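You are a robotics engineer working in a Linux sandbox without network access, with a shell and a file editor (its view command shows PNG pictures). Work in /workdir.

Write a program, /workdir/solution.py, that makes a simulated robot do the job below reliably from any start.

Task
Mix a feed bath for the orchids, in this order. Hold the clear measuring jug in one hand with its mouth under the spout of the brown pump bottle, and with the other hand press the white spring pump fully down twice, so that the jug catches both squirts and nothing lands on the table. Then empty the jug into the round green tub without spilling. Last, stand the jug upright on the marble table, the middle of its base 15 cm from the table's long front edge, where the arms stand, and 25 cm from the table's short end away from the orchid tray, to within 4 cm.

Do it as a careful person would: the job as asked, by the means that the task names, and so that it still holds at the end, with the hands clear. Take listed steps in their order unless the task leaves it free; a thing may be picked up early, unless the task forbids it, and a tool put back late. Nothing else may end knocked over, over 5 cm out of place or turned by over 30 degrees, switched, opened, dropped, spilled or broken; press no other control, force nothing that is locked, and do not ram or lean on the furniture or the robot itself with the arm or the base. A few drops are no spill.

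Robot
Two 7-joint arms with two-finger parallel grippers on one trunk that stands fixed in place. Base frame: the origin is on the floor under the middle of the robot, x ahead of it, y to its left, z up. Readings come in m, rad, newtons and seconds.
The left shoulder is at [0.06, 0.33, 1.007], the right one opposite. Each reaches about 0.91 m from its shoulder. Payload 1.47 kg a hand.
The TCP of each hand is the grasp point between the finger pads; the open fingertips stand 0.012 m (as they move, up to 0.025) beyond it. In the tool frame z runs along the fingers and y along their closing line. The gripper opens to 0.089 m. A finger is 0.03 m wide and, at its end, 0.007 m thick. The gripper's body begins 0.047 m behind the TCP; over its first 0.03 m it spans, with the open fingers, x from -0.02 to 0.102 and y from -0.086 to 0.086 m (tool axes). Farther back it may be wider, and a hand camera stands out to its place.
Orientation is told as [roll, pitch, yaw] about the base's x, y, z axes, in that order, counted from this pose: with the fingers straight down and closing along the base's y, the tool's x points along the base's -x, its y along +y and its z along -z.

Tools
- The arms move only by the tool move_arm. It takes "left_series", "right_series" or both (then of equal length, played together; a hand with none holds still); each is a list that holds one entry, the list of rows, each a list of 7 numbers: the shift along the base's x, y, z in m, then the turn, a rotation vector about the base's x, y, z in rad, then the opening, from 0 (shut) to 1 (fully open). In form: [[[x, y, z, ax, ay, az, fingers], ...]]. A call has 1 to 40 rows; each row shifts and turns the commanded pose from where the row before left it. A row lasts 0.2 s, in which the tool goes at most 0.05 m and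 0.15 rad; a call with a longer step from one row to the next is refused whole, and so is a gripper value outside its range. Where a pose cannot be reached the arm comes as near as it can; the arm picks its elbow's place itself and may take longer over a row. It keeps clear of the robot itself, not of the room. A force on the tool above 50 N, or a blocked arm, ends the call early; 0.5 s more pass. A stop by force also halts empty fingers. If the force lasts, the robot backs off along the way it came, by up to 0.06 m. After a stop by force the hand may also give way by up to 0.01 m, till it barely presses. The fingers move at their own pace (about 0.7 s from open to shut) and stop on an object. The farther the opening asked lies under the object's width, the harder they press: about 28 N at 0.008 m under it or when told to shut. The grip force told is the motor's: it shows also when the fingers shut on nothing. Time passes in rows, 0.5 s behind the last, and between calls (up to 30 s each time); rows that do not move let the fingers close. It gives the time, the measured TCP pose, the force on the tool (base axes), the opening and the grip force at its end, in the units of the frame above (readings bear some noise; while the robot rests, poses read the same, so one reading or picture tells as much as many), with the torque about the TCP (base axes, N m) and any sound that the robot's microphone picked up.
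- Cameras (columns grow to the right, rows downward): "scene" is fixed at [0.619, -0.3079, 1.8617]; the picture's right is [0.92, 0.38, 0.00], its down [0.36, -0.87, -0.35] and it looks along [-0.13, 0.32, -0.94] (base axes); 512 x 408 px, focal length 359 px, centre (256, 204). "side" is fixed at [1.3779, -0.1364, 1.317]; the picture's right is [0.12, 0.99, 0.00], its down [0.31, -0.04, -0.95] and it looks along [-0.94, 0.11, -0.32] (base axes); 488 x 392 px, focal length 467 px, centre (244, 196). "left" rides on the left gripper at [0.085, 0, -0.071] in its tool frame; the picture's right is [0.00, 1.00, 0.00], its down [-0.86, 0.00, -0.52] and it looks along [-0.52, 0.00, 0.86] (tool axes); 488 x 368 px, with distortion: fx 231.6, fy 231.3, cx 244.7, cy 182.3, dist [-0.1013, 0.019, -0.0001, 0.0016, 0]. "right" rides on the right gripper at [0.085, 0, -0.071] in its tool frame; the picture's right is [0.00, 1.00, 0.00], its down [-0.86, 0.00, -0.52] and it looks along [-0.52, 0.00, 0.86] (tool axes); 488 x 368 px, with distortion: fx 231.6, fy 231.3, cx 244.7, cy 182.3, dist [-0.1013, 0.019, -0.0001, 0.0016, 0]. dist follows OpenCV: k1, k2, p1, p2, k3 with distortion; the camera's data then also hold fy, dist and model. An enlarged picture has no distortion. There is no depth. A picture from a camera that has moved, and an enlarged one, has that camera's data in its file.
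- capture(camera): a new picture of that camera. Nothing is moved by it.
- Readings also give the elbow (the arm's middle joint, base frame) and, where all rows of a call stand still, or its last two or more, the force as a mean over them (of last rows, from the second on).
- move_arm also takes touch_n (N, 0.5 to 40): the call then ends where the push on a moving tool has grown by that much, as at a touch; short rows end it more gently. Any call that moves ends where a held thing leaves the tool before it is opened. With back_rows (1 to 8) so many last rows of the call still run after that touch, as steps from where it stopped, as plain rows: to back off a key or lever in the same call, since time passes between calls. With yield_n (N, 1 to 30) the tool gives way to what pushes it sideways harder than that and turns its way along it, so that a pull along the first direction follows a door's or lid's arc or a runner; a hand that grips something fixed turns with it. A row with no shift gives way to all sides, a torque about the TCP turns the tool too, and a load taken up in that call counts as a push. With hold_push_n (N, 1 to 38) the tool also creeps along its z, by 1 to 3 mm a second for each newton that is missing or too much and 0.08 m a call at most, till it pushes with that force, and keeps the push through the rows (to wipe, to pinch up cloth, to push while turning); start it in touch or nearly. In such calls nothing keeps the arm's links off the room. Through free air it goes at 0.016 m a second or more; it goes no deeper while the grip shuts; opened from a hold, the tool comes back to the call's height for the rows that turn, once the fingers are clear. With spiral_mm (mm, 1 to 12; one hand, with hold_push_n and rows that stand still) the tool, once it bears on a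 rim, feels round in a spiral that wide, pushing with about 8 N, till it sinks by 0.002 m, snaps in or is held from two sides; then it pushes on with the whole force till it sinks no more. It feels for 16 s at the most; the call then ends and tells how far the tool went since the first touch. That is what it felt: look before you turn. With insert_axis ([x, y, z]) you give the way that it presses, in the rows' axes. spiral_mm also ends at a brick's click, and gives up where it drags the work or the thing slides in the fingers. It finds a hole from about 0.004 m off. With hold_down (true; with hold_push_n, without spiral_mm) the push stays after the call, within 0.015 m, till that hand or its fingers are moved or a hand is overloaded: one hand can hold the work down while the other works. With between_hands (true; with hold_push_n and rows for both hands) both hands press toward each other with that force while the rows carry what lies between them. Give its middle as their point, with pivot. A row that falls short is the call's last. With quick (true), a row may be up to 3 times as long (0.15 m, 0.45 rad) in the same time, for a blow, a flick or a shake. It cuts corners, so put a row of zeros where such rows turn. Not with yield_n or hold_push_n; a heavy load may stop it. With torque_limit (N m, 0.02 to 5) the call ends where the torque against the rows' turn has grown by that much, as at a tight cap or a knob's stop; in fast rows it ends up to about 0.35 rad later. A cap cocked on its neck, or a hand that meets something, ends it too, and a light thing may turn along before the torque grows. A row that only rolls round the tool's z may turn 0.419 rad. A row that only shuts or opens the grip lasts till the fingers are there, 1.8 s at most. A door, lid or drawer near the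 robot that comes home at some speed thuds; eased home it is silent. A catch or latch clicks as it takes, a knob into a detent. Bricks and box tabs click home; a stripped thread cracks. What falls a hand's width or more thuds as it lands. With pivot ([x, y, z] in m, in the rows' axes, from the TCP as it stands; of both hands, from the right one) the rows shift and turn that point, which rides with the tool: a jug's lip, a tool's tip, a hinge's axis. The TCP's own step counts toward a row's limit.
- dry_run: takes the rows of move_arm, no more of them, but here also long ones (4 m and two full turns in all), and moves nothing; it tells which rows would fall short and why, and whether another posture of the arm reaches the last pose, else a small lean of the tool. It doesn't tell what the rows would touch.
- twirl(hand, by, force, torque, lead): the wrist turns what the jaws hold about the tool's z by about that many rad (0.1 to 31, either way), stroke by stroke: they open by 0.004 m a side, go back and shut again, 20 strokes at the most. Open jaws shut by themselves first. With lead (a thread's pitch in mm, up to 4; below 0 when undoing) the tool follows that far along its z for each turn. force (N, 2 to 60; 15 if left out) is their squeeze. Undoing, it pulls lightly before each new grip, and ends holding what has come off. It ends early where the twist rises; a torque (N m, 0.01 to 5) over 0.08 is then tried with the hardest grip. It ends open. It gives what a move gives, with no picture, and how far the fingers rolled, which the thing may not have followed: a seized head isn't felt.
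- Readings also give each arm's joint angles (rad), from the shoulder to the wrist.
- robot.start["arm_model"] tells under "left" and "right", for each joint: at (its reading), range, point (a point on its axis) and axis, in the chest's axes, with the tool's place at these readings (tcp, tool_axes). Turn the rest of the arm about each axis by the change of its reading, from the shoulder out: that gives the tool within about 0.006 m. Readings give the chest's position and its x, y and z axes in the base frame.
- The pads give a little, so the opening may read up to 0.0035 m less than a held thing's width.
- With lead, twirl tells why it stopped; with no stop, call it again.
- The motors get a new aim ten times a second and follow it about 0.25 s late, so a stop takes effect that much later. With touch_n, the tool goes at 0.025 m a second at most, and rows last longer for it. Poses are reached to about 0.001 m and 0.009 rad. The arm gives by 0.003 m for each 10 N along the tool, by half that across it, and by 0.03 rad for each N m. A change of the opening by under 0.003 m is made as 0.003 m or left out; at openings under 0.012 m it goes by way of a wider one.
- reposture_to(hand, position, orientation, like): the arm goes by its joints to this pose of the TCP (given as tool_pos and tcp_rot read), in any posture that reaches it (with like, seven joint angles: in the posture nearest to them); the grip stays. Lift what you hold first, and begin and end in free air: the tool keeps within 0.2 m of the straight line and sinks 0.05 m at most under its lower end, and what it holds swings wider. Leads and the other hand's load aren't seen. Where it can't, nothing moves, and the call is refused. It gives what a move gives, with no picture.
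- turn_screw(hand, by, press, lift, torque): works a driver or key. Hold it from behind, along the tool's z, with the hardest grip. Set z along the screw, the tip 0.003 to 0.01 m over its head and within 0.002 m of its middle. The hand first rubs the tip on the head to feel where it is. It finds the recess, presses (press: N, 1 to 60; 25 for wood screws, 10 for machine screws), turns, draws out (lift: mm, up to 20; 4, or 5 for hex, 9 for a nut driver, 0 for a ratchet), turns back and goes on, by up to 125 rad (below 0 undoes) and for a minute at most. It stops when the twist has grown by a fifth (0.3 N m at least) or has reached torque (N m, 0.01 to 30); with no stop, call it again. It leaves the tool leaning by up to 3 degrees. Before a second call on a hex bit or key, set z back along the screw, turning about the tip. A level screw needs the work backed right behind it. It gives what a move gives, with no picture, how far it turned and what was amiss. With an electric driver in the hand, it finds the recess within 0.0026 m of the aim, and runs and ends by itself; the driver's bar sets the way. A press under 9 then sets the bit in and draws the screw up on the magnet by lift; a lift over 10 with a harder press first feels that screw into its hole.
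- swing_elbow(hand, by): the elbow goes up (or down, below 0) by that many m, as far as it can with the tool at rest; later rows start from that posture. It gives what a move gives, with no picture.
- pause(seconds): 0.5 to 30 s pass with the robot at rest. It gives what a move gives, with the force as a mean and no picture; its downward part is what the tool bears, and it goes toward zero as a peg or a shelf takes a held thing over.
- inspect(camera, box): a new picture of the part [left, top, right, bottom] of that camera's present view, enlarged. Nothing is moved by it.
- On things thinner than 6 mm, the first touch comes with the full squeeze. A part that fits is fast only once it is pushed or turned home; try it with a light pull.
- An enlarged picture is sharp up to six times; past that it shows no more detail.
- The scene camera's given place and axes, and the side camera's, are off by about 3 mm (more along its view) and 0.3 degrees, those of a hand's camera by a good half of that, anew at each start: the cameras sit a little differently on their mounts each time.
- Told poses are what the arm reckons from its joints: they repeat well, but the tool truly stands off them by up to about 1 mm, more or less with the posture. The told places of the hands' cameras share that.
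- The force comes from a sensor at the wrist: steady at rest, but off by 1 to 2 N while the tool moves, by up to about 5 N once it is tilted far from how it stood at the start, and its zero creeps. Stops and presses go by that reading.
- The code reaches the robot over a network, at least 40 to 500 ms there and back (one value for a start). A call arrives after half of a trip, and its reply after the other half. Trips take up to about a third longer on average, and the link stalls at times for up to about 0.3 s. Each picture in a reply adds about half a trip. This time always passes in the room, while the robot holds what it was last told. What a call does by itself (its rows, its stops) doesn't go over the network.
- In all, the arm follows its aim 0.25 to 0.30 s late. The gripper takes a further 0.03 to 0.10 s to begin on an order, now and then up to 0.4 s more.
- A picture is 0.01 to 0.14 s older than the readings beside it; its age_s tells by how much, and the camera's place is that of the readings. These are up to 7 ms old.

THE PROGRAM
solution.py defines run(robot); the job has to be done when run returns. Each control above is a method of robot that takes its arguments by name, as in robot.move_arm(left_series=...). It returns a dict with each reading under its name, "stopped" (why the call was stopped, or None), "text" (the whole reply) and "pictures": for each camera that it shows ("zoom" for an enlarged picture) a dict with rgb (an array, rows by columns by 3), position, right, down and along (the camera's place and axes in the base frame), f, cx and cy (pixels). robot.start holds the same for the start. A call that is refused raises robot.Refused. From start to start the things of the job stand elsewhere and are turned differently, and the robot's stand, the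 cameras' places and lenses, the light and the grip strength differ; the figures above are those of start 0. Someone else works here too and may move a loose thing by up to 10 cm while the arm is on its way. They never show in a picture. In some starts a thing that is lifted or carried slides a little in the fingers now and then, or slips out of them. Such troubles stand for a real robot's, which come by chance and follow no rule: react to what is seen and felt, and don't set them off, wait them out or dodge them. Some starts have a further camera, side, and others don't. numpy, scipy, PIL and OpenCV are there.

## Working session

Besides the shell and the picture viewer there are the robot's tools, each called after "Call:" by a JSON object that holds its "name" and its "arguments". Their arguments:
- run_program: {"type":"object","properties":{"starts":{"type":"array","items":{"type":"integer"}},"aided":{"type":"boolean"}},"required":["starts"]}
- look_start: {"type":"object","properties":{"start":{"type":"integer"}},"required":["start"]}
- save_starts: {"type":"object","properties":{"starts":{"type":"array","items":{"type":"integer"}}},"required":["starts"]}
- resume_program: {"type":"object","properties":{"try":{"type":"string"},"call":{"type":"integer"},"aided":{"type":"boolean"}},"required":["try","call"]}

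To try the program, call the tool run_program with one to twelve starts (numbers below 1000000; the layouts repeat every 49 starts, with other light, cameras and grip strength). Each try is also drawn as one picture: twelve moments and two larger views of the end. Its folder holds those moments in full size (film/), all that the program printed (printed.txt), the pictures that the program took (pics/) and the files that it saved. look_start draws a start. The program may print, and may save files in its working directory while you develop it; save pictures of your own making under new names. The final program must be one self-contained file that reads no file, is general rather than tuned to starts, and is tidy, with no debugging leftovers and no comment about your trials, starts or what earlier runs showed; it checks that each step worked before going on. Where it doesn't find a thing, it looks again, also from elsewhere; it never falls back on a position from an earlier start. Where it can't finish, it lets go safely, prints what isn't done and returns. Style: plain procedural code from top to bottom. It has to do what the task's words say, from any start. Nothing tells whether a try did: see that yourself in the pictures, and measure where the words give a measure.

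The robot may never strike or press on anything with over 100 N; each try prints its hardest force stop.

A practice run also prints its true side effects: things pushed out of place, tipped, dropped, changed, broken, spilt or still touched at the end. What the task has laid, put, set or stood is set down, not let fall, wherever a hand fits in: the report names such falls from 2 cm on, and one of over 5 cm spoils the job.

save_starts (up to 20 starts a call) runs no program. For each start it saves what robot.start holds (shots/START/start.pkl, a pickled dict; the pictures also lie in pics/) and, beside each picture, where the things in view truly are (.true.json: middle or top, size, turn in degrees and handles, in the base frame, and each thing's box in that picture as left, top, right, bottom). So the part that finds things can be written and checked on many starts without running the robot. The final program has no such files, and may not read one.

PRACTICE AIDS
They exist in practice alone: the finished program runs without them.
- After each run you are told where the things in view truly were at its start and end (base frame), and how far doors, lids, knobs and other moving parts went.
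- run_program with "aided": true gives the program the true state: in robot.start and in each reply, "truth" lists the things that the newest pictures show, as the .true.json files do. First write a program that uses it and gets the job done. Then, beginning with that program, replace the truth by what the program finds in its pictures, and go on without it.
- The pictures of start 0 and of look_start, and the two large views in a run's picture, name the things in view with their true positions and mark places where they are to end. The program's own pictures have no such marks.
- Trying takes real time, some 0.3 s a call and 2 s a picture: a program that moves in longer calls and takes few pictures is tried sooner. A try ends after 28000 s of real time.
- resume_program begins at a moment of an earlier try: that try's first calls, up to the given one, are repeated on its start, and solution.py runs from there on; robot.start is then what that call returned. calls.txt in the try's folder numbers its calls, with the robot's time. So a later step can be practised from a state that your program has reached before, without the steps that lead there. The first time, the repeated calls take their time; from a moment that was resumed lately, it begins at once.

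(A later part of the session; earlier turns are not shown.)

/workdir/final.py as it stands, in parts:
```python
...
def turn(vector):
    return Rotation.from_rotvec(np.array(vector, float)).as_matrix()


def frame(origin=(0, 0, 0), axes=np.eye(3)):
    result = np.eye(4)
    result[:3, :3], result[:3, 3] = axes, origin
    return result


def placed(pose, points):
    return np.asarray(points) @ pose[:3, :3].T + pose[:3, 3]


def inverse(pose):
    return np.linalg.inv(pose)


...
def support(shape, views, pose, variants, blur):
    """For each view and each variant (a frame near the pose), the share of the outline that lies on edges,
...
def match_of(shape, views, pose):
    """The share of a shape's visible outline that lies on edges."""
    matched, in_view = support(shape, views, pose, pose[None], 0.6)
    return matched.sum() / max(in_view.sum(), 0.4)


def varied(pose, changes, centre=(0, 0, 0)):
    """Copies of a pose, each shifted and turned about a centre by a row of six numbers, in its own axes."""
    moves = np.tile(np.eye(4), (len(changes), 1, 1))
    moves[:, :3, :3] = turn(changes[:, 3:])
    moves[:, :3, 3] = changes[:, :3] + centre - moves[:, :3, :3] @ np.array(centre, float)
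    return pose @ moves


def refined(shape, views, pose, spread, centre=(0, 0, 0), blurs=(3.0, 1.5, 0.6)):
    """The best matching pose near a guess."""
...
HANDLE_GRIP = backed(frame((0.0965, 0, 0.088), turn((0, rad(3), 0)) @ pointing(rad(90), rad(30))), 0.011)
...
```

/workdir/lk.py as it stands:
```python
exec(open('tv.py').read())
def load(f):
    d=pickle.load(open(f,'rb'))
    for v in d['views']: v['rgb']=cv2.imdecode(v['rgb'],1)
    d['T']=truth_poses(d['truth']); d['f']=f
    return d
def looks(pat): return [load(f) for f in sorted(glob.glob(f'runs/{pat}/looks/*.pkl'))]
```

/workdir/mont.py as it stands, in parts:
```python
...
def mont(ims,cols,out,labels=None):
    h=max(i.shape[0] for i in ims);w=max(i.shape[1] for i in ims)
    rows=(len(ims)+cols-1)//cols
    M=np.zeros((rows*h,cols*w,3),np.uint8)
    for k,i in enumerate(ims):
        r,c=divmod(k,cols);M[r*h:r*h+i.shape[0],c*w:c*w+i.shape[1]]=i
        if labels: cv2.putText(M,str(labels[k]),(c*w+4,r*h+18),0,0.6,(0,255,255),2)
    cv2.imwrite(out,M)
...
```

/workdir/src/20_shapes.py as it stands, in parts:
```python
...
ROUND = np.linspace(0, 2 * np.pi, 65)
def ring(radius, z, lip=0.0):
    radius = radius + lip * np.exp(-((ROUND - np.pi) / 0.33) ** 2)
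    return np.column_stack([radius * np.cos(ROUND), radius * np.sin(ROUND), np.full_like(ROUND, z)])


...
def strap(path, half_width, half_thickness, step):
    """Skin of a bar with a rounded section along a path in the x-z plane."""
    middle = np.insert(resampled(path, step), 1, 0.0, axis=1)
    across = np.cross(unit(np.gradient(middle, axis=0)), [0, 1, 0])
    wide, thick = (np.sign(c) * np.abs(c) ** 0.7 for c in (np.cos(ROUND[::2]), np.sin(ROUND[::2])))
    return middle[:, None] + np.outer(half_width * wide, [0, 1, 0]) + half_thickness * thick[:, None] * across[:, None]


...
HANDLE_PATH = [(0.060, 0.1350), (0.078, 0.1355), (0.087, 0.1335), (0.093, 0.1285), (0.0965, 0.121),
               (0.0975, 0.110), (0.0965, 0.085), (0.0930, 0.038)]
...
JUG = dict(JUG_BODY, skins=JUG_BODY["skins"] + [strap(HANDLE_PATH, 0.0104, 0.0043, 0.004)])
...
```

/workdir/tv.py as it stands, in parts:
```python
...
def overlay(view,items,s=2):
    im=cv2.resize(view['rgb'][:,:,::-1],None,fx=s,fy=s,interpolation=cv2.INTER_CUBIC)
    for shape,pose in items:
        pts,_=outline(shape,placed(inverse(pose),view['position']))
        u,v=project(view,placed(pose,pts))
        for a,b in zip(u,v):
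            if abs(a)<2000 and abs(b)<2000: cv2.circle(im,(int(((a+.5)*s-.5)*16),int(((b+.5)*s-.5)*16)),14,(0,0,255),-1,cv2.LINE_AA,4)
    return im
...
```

View /workdir/v/z.png

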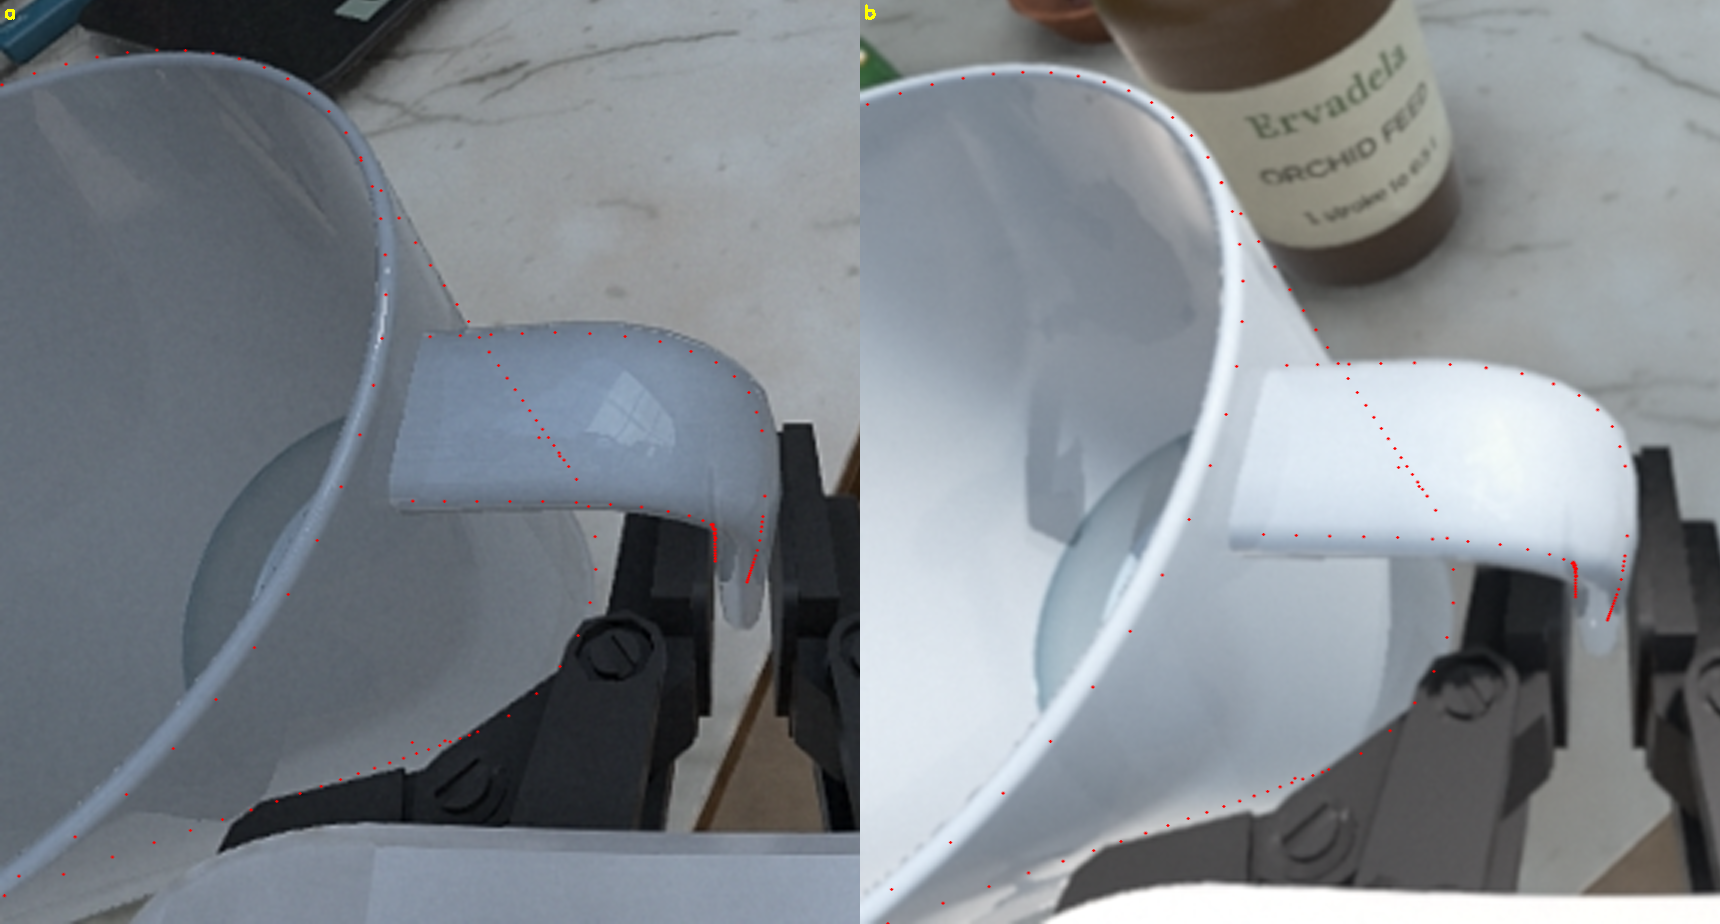

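```bash
cd /workdir && cat > c8.py <<'E'
exec(open('lk.py').read())
from scipy.optimize import minimize
C=HANDLE_GRIP[:3,3]
def top(p):
    R,Z,b,w,t,dx,dz,dz2,rw=p
    rim=np.stack([ring(R+b*np.cos(a),Z+b*np.sin(a),0.012) for a in ROUND[::4]],axis=1)
    path=np.array(HANDLE_PATH[:6])+(dx,dz);path[0]=(0.061,HANDLE_PATH[0][1]+dz2)
    wall=np.array([ring(rw-0.06*(0.135-z),z)[:20] for z in np.linspace(0.085,0.135,8)])
    return dict(JUG,creases=[],skins=[rim,strap(path,w,t,0.002),wall])
def data():
    D=[]
    for run in sorted(glob.glob('runs/01[34]_*')):
        L=[d for d in looks(run[5:]) if d['holder']=='left' and d['n']<150 and abs(d['tools']['left'][2,2])<0.7]
        for d in L:
            t=d['truth']['measuring jug'];J=d['tools']['left']@inverse(HANDLE_GRIP)
            h=placed(inverse(J),t['handles'][0])-(0.095,0,0.08);c=placed(inverse(J),t['centre'])-(0.015,0,0.0725)
            D.append(dict(run=run[5:],n=d['n'],v=d['views'][:1],J=J,h=h,c=c,tilt=t['tilt'],first=d is L[0]))
    return D
if __name__=='__main__':
    D=data();F=[d for d in D if d['first']]+[d for d in D if abs(d['h'][2])<0.0015 and d['h'][1]>0.001 and not d['first']][::3]
    print(len(F))
    for d in F:
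        rz=(d['h'][1]-d['c'][1])/0.08;d['P0']=d['P']=d['J']@frame((d['c'][0],d['c'][1]-0.015*rz,d['c'][2]),turn((0,0,rz)))
    p=np.array([0.0585,0.1437,0.0015,0.011,0.0045,0,0,0,0.0582])
    for it in range(5):
        S=top(p)
        for d in F: d['P']=refined(S,d['v'],d['P0'],(0.001,0.002,0.002,0.015,0.01,0.01),C,blurs=(4.0,2.0,1.0,0.6))
        E=np.array([np.r_[placed(inverse(d['P0'])@d['P'],C)-C,Rotation.from_matrix((inverse(d['P0'])@d['P'])[:3,:3]).as_rotvec()] for d in F])
        print('bias',E.mean(0)*(1e3,1e3,1e3,57,57,57),'sd',E.std(0)*(1e3,1e3,1e3,57,57,57),'match',np.mean([match_of(S,d['v'],d['P']) for d in F]).round(3),p*1e3)
        m=E.mean(0)
        for d in F: d['Q']=varied(d['P'],-m[None],C)[0]
        f=lambda x:-np.mean([support(S_,d['v'],d['Q'],d['Q'][None],1.0)[0].sum() for S_ in [top(x*1e-3)] for d in F])
        r=minimize(f,p*1e3,method='Nelder-Mead',options=dict(maxfev=350,initial_simplex=np.vstack([p*1e3,p*1e3+0.6*np.eye(9)])));p=r.x*1e-3
E
time python c8.py
```

```text
42
bias [-1.739  3.169 -3.968  3.139 -1.007 -1.748] sd [2.153 1.892 2.091 0.942 0.758 0.622] match 0.767 [ 58.5 143.7   1.5  11.    4.5   0.    0.    0.   58.2]
bias [ 0.012  1.081 -2.153  0.365  0.193  0.674] sd [1.297 1.758 1.996 1.319 1.371 0.649] match 0.827 [ 56.104 140.964   0.058  10.548   4.594  -0.054  -0.855   0.902  59.816]
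bias [-0.199  1.514 -0.428  3.016  0.287 -1.344] sd [1.597 1.824 1.919 2.043 1.093 0.815] match 0.834 [ 54.135 136.259  -0.024  10.695   3.716  -0.089  -0.732  -1.294  57.433]
bias [-0.524  0.628 -0.628  0.968  1.093 -0.213] sd [1.386 1.82  1.817 1.692 1.07  0.634] match 0.833 [ 53.972 135.979   0.     10.829   4.035  -0.084  -0.722  -1.843  59.121]
bias [-0.49   0.612 -0.497  0.953  0.971 -0.143] sd [1.326 1.904 1.658 1.562 1.061 0.64 ] match 0.833 [ 53.985 135.952   0.     10.787   4.22   -0.095  -0.822  -1.771  59.268]
real	0m56.184s
user	0m55.769s
sys	0m0.580s
```

```bash
cd /workdir && cat > c9.py <<'E'
exec(open('c8.py').read().split("if __name__")[0])
D=data();F=[d for d in D if d['first']];ims=[]
for d in F[:12]:
    rz=(d['h'][1]-d['c'][1])/0.08;P=d['J']@frame((d['c'][0],d['c'][1]-0.015*rz,d['c'][2]),turn((0,0,rz)))
    ims.append(overlay(d['v'][0],[(top(np.array([0.0585,0.1437,0.0001,0.011,0.0045,0,0,0,0.0582])),P)],1.5)[80:540,:420])
    print(d['run'],d['c']*1e3,d['h']*1e3,d['tilt'])
mont(ims,4,'v/z.png',[d['run'] for d in F[:12]])
E
python c9.py
```

```text
013_start0 [-0.033  1.694  0.934] [0.57  1.878 0.511] 1
013_start13 [ 0.219  2.653 -0.117] [ 0.647  3.708 -1.351] 1
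013_start34 [0.533 0.994 1.157] [ 0.165  1.947 -0.199] 1
013_start4 [2.835 1.634 0.113] [ 2.446  4.617 -0.594] 0
014_start1 [0.848 2.121 1.669] [1.413 2.613 0.656] 1
014_start10 [0.783 2.064 0.303] [ 1.013  3.873 -0.806] 1
014_start14 [ 1.545  2.659 -0.244] [ 1.811  2.226 -0.588] 1
014_start15 [0.795 1.955 0.578] [1.671 4.978 0.343] 1
014_start17 [ 1.207  2.192 -0.558] [ 1.152  4.159 -0.927] 1
014_start2 [1.071 1.987 1.086] [ 1.492  4.922 -0.102] 1
014_start24 [ 0.804  2.073 -0.235] [ 1.233  3.427 -1.549] 0
014_start27 [ 0.219  1.66  -0.701] [ 1.176  2.938 -1.332] 0
```

View /workdir/v/z.png

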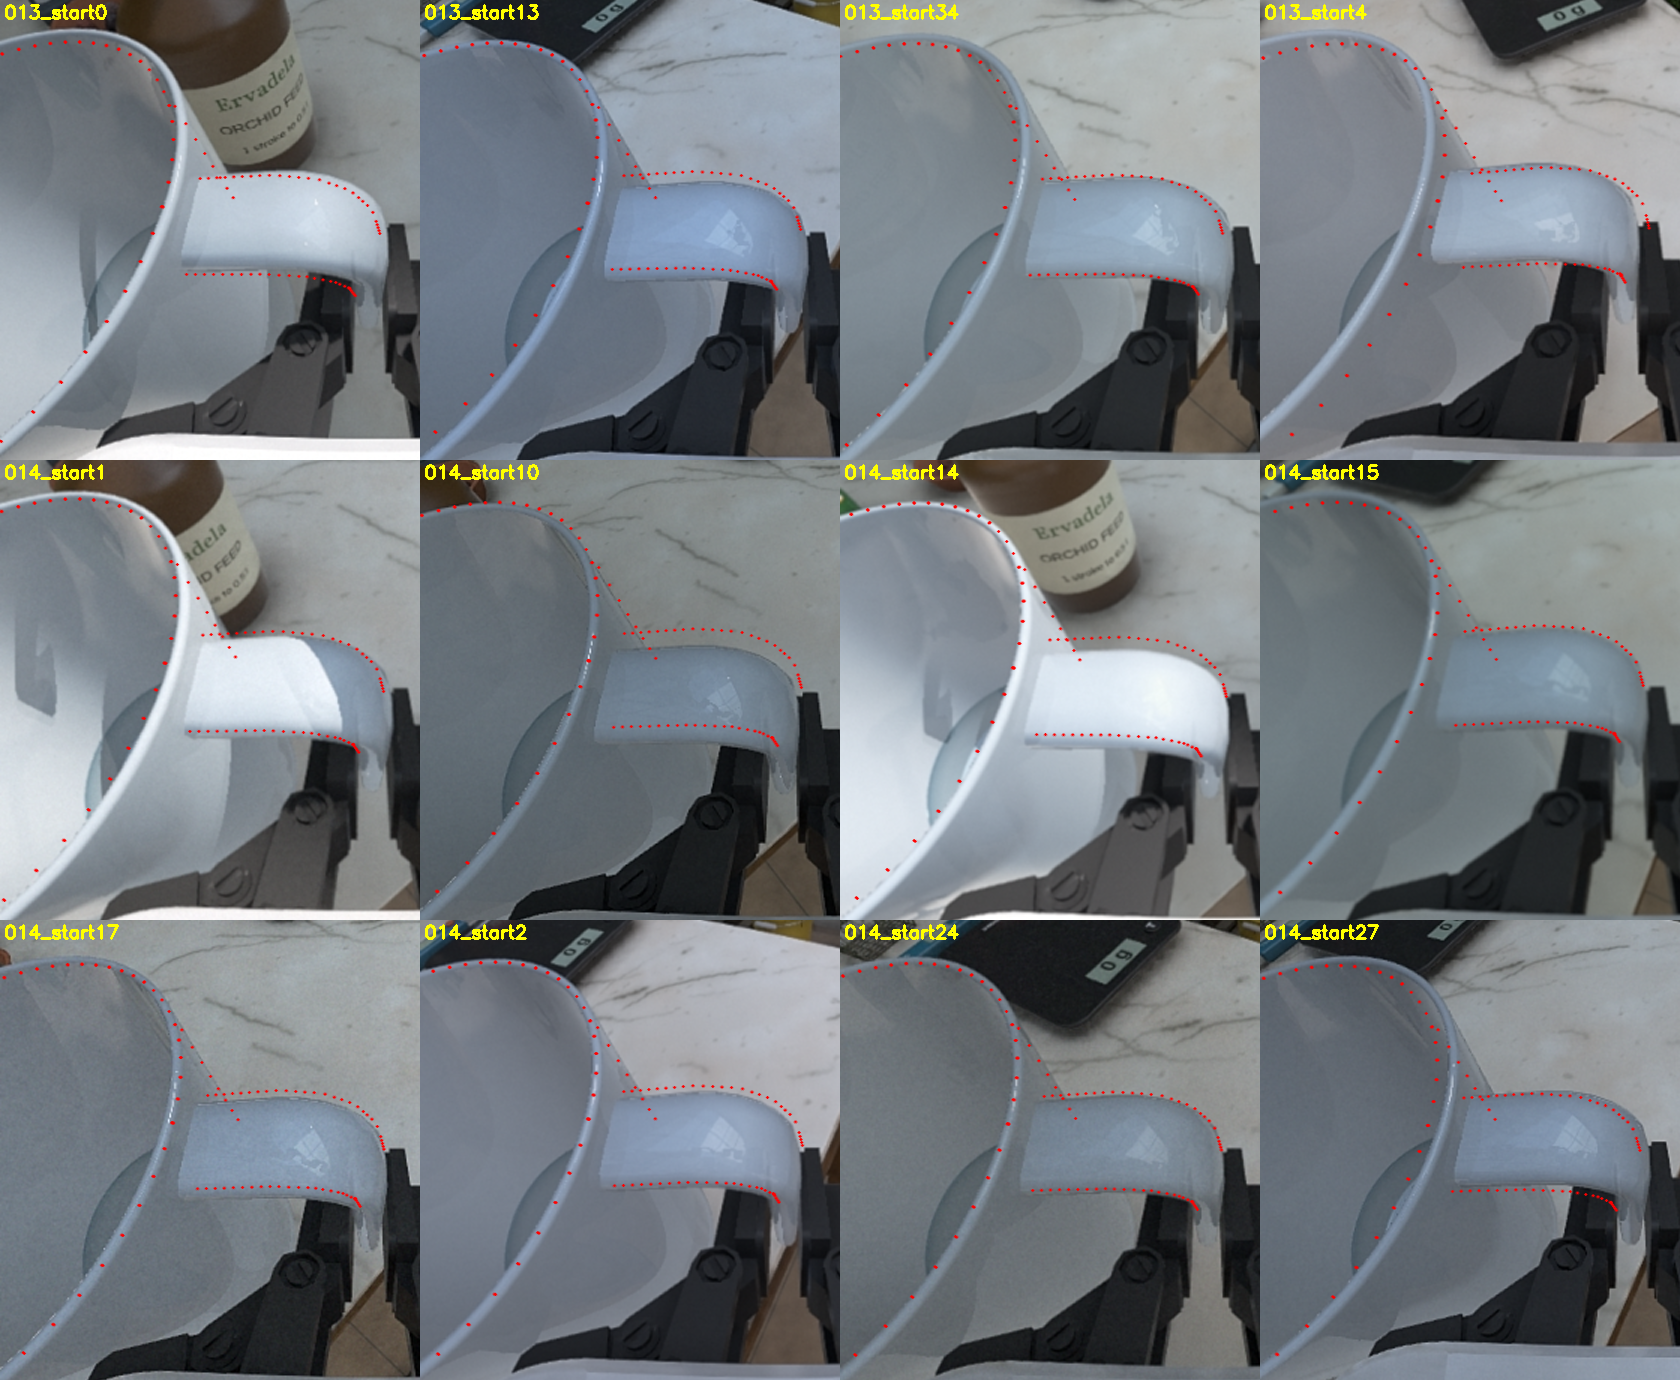

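```bash
cd /workdir; wc -l src/*.py; cat src/10_geom.py src/20_shapes.py src/30_vision.py src/35_table.py
```

```text
  104 src/10_geom.py
   58 src/20_shapes.py
  144 src/30_vision.py
   30 src/35_table.py
  247 src/40_plan.py
  101 src/50_motion.py
  281 src/60_task.py
  965 total
"""Mixes a feed bath for the orchids.

The left hand holds the jug by its handle under the spout while the right hand presses the pump twice. Then the
left hand empties the jug into the tub and stands it at its place. Where the handle points the wrong way, a hand
first takes the jug by its rim and turns it. After any setback the hands let go, look anew and go on.
"""
from types import SimpleNamespace

import cv2
import numpy as np
from scipy.spatial.transform import Rotation, Slerp

# ---------------------------------------------------------------- geometry
# A frame is a 4 x 4 matrix. The frame of a thing has its origin in the middle of its base.
# The jug's x runs toward its handle, the bottle's x along its spout.
# A spot is x, y, yaw and lift (height above the table) of an upright thing.

UP = np.array([0.0, 0.0, 1.0])
FINGERS_DOWN = np.diag([-1.0, 1.0, -1.0])
TABLE_Z = 0.78
rad = np.radians
norm = np.linalg.norm


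def turn(vector):
    return Rotation.from_rotvec(np.array(vector, float)).as_matrix()


def frame(origin=(0, 0, 0), axes=np.eye(3)):
    result = np.eye(4)
    result[:3, :3], result[:3, 3] = axes, origin
    return result


def placed(pose, points):
    return np.asarray(points) @ pose[:3, :3].T + pose[:3, 3]


def inverse(pose):
    return np.linalg.inv(pose)


def shifted(pose, by):
    return frame(pose[:3, 3] + by, pose[:3, :3])


def backed(tools, distance):
    return tools @ frame((0, 0, -distance))


def apart(first, second):
    """Distance and angle between two frames."""
    change = inverse(first) @ second
    return norm(change[:3, 3]), Rotation.from_matrix(change[:3, :3]).magnitude()


def heading(angle):
    return np.stack([np.cos(angle), np.sin(angle), np.zeros_like(angle)], axis=-1)


def bearing(vectors):
    return np.arctan2(vectors[..., 1], vectors[..., 0])


def wrapped(angle):
    return (angle + np.pi) % (2 * np.pi) - np.pi


def standing(x, y, yaw=0.0, lift=0.0):
    """The frame of a spot, or the frames of arrays of them."""
    x, y, yaw, lift = np.broadcast_arrays(x, y, yaw, lift)
    cos, sin, zero = np.cos(yaw), np.sin(yaw), np.zeros(x.shape)
    entries = [cos, -sin, zero, x, sin, cos, zero, y, zero, zero, zero + 1, TABLE_Z + lift, zero, zero, zero, zero + 1]
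    return np.stack(entries, axis=-1).reshape(x.shape + (4, 4))


def spot_of(pose):
    return np.array([pose[0, 3], pose[1, 3], wrapped(bearing(pose[:3, 1]) - np.pi / 2), pose[2, 3] - TABLE_Z])


def pointing(azimuth, pitch):
    """Tool axes with the fingers along an azimuth, pitched below level, and the camera on top."""
    ahead = heading(azimuth)
    z = ahead * np.cos(pitch) - UP * np.sin(pitch)
    x = ahead * np.sin(pitch) + UP * np.cos(pitch)
    return np.stack([x, np.cross(z, x), z], axis=-1)


def unit(vectors):
    return vectors / (norm(vectors, axis=-1, keepdims=True) + 1e-12)


def dot(first, second):
    return np.sum(first * second, axis=-1)


def resampled(corners, step):
    """Evenly spaced points along a line through the corners."""
    corners = np.array(corners, float)
    along = np.r_[0, np.cumsum(norm(np.diff(corners, axis=0), axis=1))]
    stations = np.linspace(0, along[-1], max(2, int(along[-1] / step) + 1))
    return np.column_stack([np.interp(stations, along, column) for column in corners.T])


# ---------------------------------------------------------------- shapes of the things
# A shape has skins (grids of surface points, whose silhouettes show), creases (sharp edges)
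# and a solid (radius by height) that hides what lies behind it.

ROUND = np.linspace(0, 2 * np.pi, 65)


def ring(radius, z, lip=0.0):
    radius = radius + lip * np.exp(-((ROUND - np.pi) / 0.33) ** 2)
    return np.column_stack([radius * np.cos(ROUND), radius * np.sin(ROUND), np.full_like(ROUND, z)])


def lathe(profile, step):
    return np.array([ring(radius, z) for radius, z in resampled(profile, step)])


def strap(path, half_width, half_thickness, step):
    """Skin of a bar with a rounded section along a path in the x-z plane."""
    middle = np.insert(resampled(path, step), 1, 0.0, axis=1)
    across = np.cross(unit(np.gradient(middle, axis=0)), [0, 1, 0])
    wide, thick = (np.sign(c) * np.abs(c) ** 0.7 for c in (np.cos(ROUND[::2]), np.sin(ROUND[::2])))
    return middle[:, None] + np.outer(half_width * wide, [0, 1, 0]) + half_thickness * thick[:, None] * across[:, None]


JUG_HEIGHT, JUG_RADIUS, JUG_FOOT = 0.145, 0.059, 0.050
JUG_LIP = np.array([-0.071, 0.0, JUG_HEIGHT])
HANDLE_PATH = [(0.060, 0.1350), (0.078, 0.1355), (0.087, 0.1335), (0.093, 0.1285), (0.0965, 0.121),
               (0.0975, 0.110), (0.0965, 0.085), (0.0930, 0.038)]
JUG_BODY = {
    "skins": [np.array([ring(JUG_FOOT + 0.0087 * t, JUG_HEIGHT * t, 0.012 * max(0, (t - 0.7) / 0.3) ** 1.5)
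                        for t in np.linspace(0.03, 0.97, 22)])],
    "creases": [ring(JUG_RADIUS, JUG_HEIGHT, 0.012), ring(JUG_FOOT, 0.002)[::2]],
    "solid": [(JUG_FOOT, 0.0), (JUG_RADIUS, JUG_HEIGHT)],
}
JUG = dict(JUG_BODY, skins=JUG_BODY["skins"] + [strap(HANDLE_PATH, 0.0104, 0.0043, 0.004)])
JUG_ANY_WAY = dict(JUG_BODY, skins=[lathe([(JUG_FOOT, 0.005), (JUG_RADIUS, 0.14)], 0.008)],
                   creases=[ring(JUG_RADIUS, JUG_HEIGHT), ring(JUG_FOOT, 0.002)[::2]])

TUB_HEIGHT, TUB_RADIUS = 0.103, 0.101
TUB = {
    "skins": [lathe([(0.084, 0.006), (0.096, 0.094)], 0.009)],
    "creases": [ring(0.0995, TUB_HEIGHT - 0.001), ring(0.083, 0.002)[::2]],
    "solid": [(0.083, 0.0), (0.097, TUB_HEIGHT)],
}

PUMP_TOP, PUMP_STROKE, SPOUT_LENGTH = 0.205, 0.013, 0.086
NOZZLE = np.array([SPOUT_LENGTH, 0.0, 0.182])
BOTTLE = {
    "skins": [lathe([(0.0445, 0.004), (0.0445, 0.114)], 0.006), lathe([(0.0165, 0.146), (0.0165, 0.160)], 0.005),
              lathe([(0.0162, 0.189), (0.0162, 0.201)], 0.004)],
    "creases": [ring(0.043, 0.002)[::2], ring(0.0435, 0.118)[::2], ring(0.015, PUMP_TOP - 0.002)[::3]],
    "solid": [(0.045, 0.0), (0.045, 0.115), (0.017, 0.143), (0.017, 0.162), (0.004, 0.163), (0.004, 0.187),
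              (0.016, 0.188), (0.016, PUMP_TOP - 0.003)],
}
SPOUT = dict(BOTTLE, creases=[], skins=[strap([(0.019, 0.197), (SPOUT_LENGTH + 0.002, 0.195)], 0.0036, 0.0036, 0.003)])
PUMP_BOTTLE = dict(BOTTLE, skins=BOTTLE["skins"] + SPOUT["skins"])


# ---------------------------------------------------------------- finding things in pictures

def project(view, points):
    """Pixel columns and rows of points; those that the camera cannot see fall outside the picture."""
    local = (points - view["position"]) @ np.column_stack([view["right"], view["down"], view["along"]])
    depth = np.maximum(local[..., 2], 1e-3)
    x, y = local[..., 0] / depth, local[..., 1] / depth
    if "dist" in view:
        k1, k2, p1, p2, k3 = view["dist"]
        r2 = np.minimum(x * x + y * y, 4.0)
        gain = 1 + r2 * (k1 + r2 * (k2 + r2 * k3))
        x, y = (x * gain + 2 * p1 * x * y + p2 * (r2 + 2 * x * x), y * gain + p1 * (r2 + 2 * y * y) + 2 * p2 * x * y)
    return view["cx"] - 0.5 + view["f"] * x, view["cy"] - 0.5 + view.get("fy", view["f"]) * y


def sampled(image, columns, rows, outside=0.0):
    return cv2.remap(image, np.clip(columns, -9, 4000).astype(np.float32), np.clip(rows, -9, 4000).astype(np.float32),
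                     cv2.INTER_LINEAR, borderMode=cv2.BORDER_CONSTANT, borderValue=(outside,) * 3)


def edge_field(view, blur):
    """Per pixel, the direction of the edge as a doubled angle, of length near 1 where the edge is clear."""
    if ("edges", blur) not in view:
        image = cv2.GaussianBlur(np.log(view["rgb"].astype(np.float32) + 30), (0, 0), 0.8)
        gx, gy = cv2.Scharr(image, -1, 1, 0) / 32, cv2.Scharr(image, -1, 0, 1) / 32
        parts = np.dstack([(gx * gx - gy * gy).mean(2), (2 * gx * gy).mean(2), (gx * gx + gy * gy).mean(2)])
        floor = 4 * np.quantile(parts[..., 2], 0.3) + 0.006 ** 2
        parts = cv2.GaussianBlur(parts, (0, 0), 0.7)
        field = parts[..., :2] / (parts[..., 2:] + floor)
        view["edges", blur] = cv2.GaussianBlur(field, (0, 0), blur)
    return view["edges", blur]


def outline(shape, eye):
    """Points and directions of the lines that a shape shows to an eye, all in the shape's frame."""
    points = [crease[:-1] for crease in shape["creases"]]
    directions = [np.gradient(crease, axis=0)[:-1] for crease in shape["creases"]]
    for skin in shape["skins"]:
        lengthwise = np.gradient(skin, axis=0)
        facing = np.sum(np.cross(lengthwise, np.gradient(skin, axis=1)) * (skin - eye), axis=2)
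        i, j = np.nonzero(facing[:, :-1] * facing[:, 1:] < 0)
        share = (facing[i, j] / (facing[i, j] - facing[i, j + 1]))[:, None]
        points.append(skin[i, j] * (1 - share) + skin[i, j + 1] * share)
        directions.append(lengthwise[i, j])
    points, directions = np.vstack(points), np.vstack(directions)
    probes = points[:, None] + unit(eye - points)[:, None] * np.linspace(0.004, 0.2, 20)[:, None]
    radii, heights = np.transpose(shape["solid"])
    inside = np.hypot(probes[..., 0], probes[..., 1]) < np.interp(probes[..., 2], heights, radii, 0, 0) - 0.003
    shown = ~inside.any(axis=1)
    return points[shown], directions[shown]


def support(shape, views, pose, variants, blur):
    """For each view and each variant (a frame near the pose), the share of the outline that lies on edges,
    and for each view the share of the outline that is within the picture."""
    matched, in_view = [], []
    for view in views:
        points, directions = outline(shape, placed(inverse(pose), view["position"]))
        here = np.array(project(view, placed(pose, points)))
        du, dv = np.array(project(view, placed(pose, points + 0.1 * directions))) - here
        length = np.hypot(du, dv) + 1e-9
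        weight = np.minimum(length, 1.5 * np.median(length))
        weight /= weight.sum()
        height, width = view["rgb"].shape[:2]
        in_view.append(weight @ ((here[0] > 0) & (here[0] < width) & (here[1] > 0) & (here[1] < height)))
        edges = sampled(edge_field(view, blur), *project(view, points @ variants[:, :3, :3].transpose(0, 2, 1)
                                                         + variants[:, None, :3, 3]))
        matched.append(edges[..., 0] @ (weight * (dv * dv - du * du) / length ** 2)
                       - edges[..., 1] @ (weight * 2 * du * dv / length ** 2))
    return np.array(matched), np.array(in_view)


def match_of(shape, views, pose):
    """The share of a shape's visible outline that lies on edges."""
    matched, in_view = support(shape, views, pose, pose[None], 0.6)
    return matched.sum() / max(in_view.sum(), 0.4)


def varied(pose, changes, centre=(0, 0, 0)):
    """Copies of a pose, each shifted and turned about a centre by a row of six numbers, in its own axes."""
    moves = np.tile(np.eye(4), (len(changes), 1, 1))
    moves[:, :3, :3] = turn(changes[:, 3:])
    moves[:, :3, 3] = changes[:, :3] + centre - moves[:, :3, :3] @ np.array(centre, float)
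    return pose @ moves


def refined(shape, views, pose, spread, centre=(0, 0, 0), blurs=(3.0, 1.5, 0.6)):
    """The best matching pose near a guess."""
    draws = np.random.default_rng(0)
    spread = np.array(spread, float)
    for blur in blurs:
        mean, mix = np.zeros(6), np.diag(spread)
        for _ in range(6):
            changes = mean + draws.standard_normal((200, 6)) @ mix
            score = support(shape, views, pose, varied(pose, changes, centre), blur)[0].sum(axis=0)
            best = changes[np.argsort(-score)[:20]]
            mix = np.linalg.cholesky((best - mean).T @ (best - mean) / 20 + np.diag(0.03 * spread + 1e-9) ** 2).T
            mean = best.mean(axis=0)
        pose, spread = varied(pose, mean[None], centre)[0], 0.45 * spread
    return pose


def likely_places(shape, views, low, high, count):
    """The best matching upright places of a round shape within a rectangle of the table."""
    tile, step = 0.06, 0.004
    offsets = np.arange(-tile / 2, tile / 2, step)
    changes = np.array([[x, y, 0, 0, 0, 0] for x in offsets for y in offsets])
    places, scores = [], []
    for x in np.arange(low[0] + tile / 2, high[0] + tile / 2, tile):
        for y in np.arange(low[1] + tile / 2, high[1] + tile / 2, tile):
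            variants = varied(standing(x, y), changes)
            places.append(variants[:, :2, 3])
            scores.append(support(shape, views, standing(x, y), variants, 1.5)[0].sum(axis=0))
    places, scores = np.vstack(places), np.concatenate(scores)
    found = []
    for _ in range(count):
        found.append(places[np.argmax(scores)])
        scores[norm(places - found[-1], axis=1) < 0.02] = -np.inf
    return found


def best_yaw(shape, views, x, y):
    yaws = np.linspace(-np.pi, np.pi, 24, endpoint=False)
    changes = np.array([[0, 0, 0, 0, 0, a] for a in rad(np.arange(-7.5, 7.5, 2.5))])
    scores = [support(shape, views, standing(x, y, yaw), varied(standing(x, y, yaw), changes), 1.5)[0].sum(axis=0)
              for yaw in yaws]
    i, j = np.unravel_index(np.argmax(scores), np.shape(scores))
    return yaws[i] + changes[j, 5]


def find_standing(thing, views, low, high):
    """The frame of the best match of a thing within a rectangle of the table, and how well it matches."""
    body, pointer, whole = {"jug": (JUG_ANY_WAY, JUG, JUG), "tub": (TUB, None, TUB),
                            "bottle": (BOTTLE, SPOUT, PUMP_BOTTLE)}[thing]
    results = []
    for x, y in likely_places(body, views, low, high, 3):
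        pose = refined(body, views, standing(x, y), (0.003, 0.003, 0, 0, 0, 0), blurs=(1.5,))
        if pointer:
            pose = standing(*pose[:2, 3], best_yaw(pointer, views, *pose[:2, 3]))
        results.append(refined(whole, views, pose, (0.002, 0.002, 0, 0, 0, 0.04 if pointer else 0), blurs=(1.5, 0.6)))
    best = max(results, key=lambda pose: support(whole, views, pose, pose[None], 0.6)[0].sum())
    return best, match_of(whole, views, best)


def marble_step(views, points, inward):
    """How much paler it is inside than outside of lines on the table top (rows of points), from -1 to 1."""
    total, seen = 0.0, 0.0
    for view in views:
        paleness = cv2.GaussianBlur(np.log(view["rgb"].min(axis=2).astype(np.float32) + 10), (0, 0), 0.8)
        deep, inside, outside = (sampled(paleness, *project(view, points + by * inward), outside=np.nan)
                                 for by in (0.025, 0.004, -0.004))
        step = np.clip((np.minimum(deep, inside) - outside) / 0.5, -1, 1)
        total, seen = total + np.nansum(step, axis=1), seen + np.isfinite(step).sum(axis=1)
    return total / np.maximum(seen, 0.5 * points.shape[1])


def find_table(views):
    """The frame at the front corner of the table's end away from the orchid tray, which stands at the robot's
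    left: x runs into the table, y along its front edge. Also how clearly both edges show."""
    lines = np.array([(x, yaw) for x in np.arange(0.25, 0.7, 0.002) for yaw in rad(np.arange(-12, 12.1, 0.25))])
    inward = np.column_stack([np.cos(lines[:, 1]), np.sin(lines[:, 1]), np.zeros(len(lines))])[:, None]
    points = lines[:, None, :1] * inward + np.linspace(-0.45, 0.55, 50)[:, None] * np.cross(UP, inward) + TABLE_Z * UP
    front_scores = marble_step(views, points, inward)
    best = np.argmax(front_scores)
    inward, along = inward[best, 0], np.cross(UP, inward[best, 0])
    corners = lines[best, 0] * inward + np.arange(-1.0, 0.0, 0.002)[:, None, None] * along + TABLE_Z * UP
    stretch = np.linspace(0.01, 0.25, 30)[:, None]
    end_scores = marble_step(views, corners + stretch * inward, along)
    edge_stops = (marble_step(views, corners + 0.5 * stretch * along, inward)
                  - marble_step(views, corners - 0.5 * stretch * along, inward))
    end = np.argmax(end_scores + 0.5 * edge_stops)
    return standing(*corners[end, 0, :2], lines[best, 1]), min(front_scores[best], end_scores[end], edge_stops[end])
```

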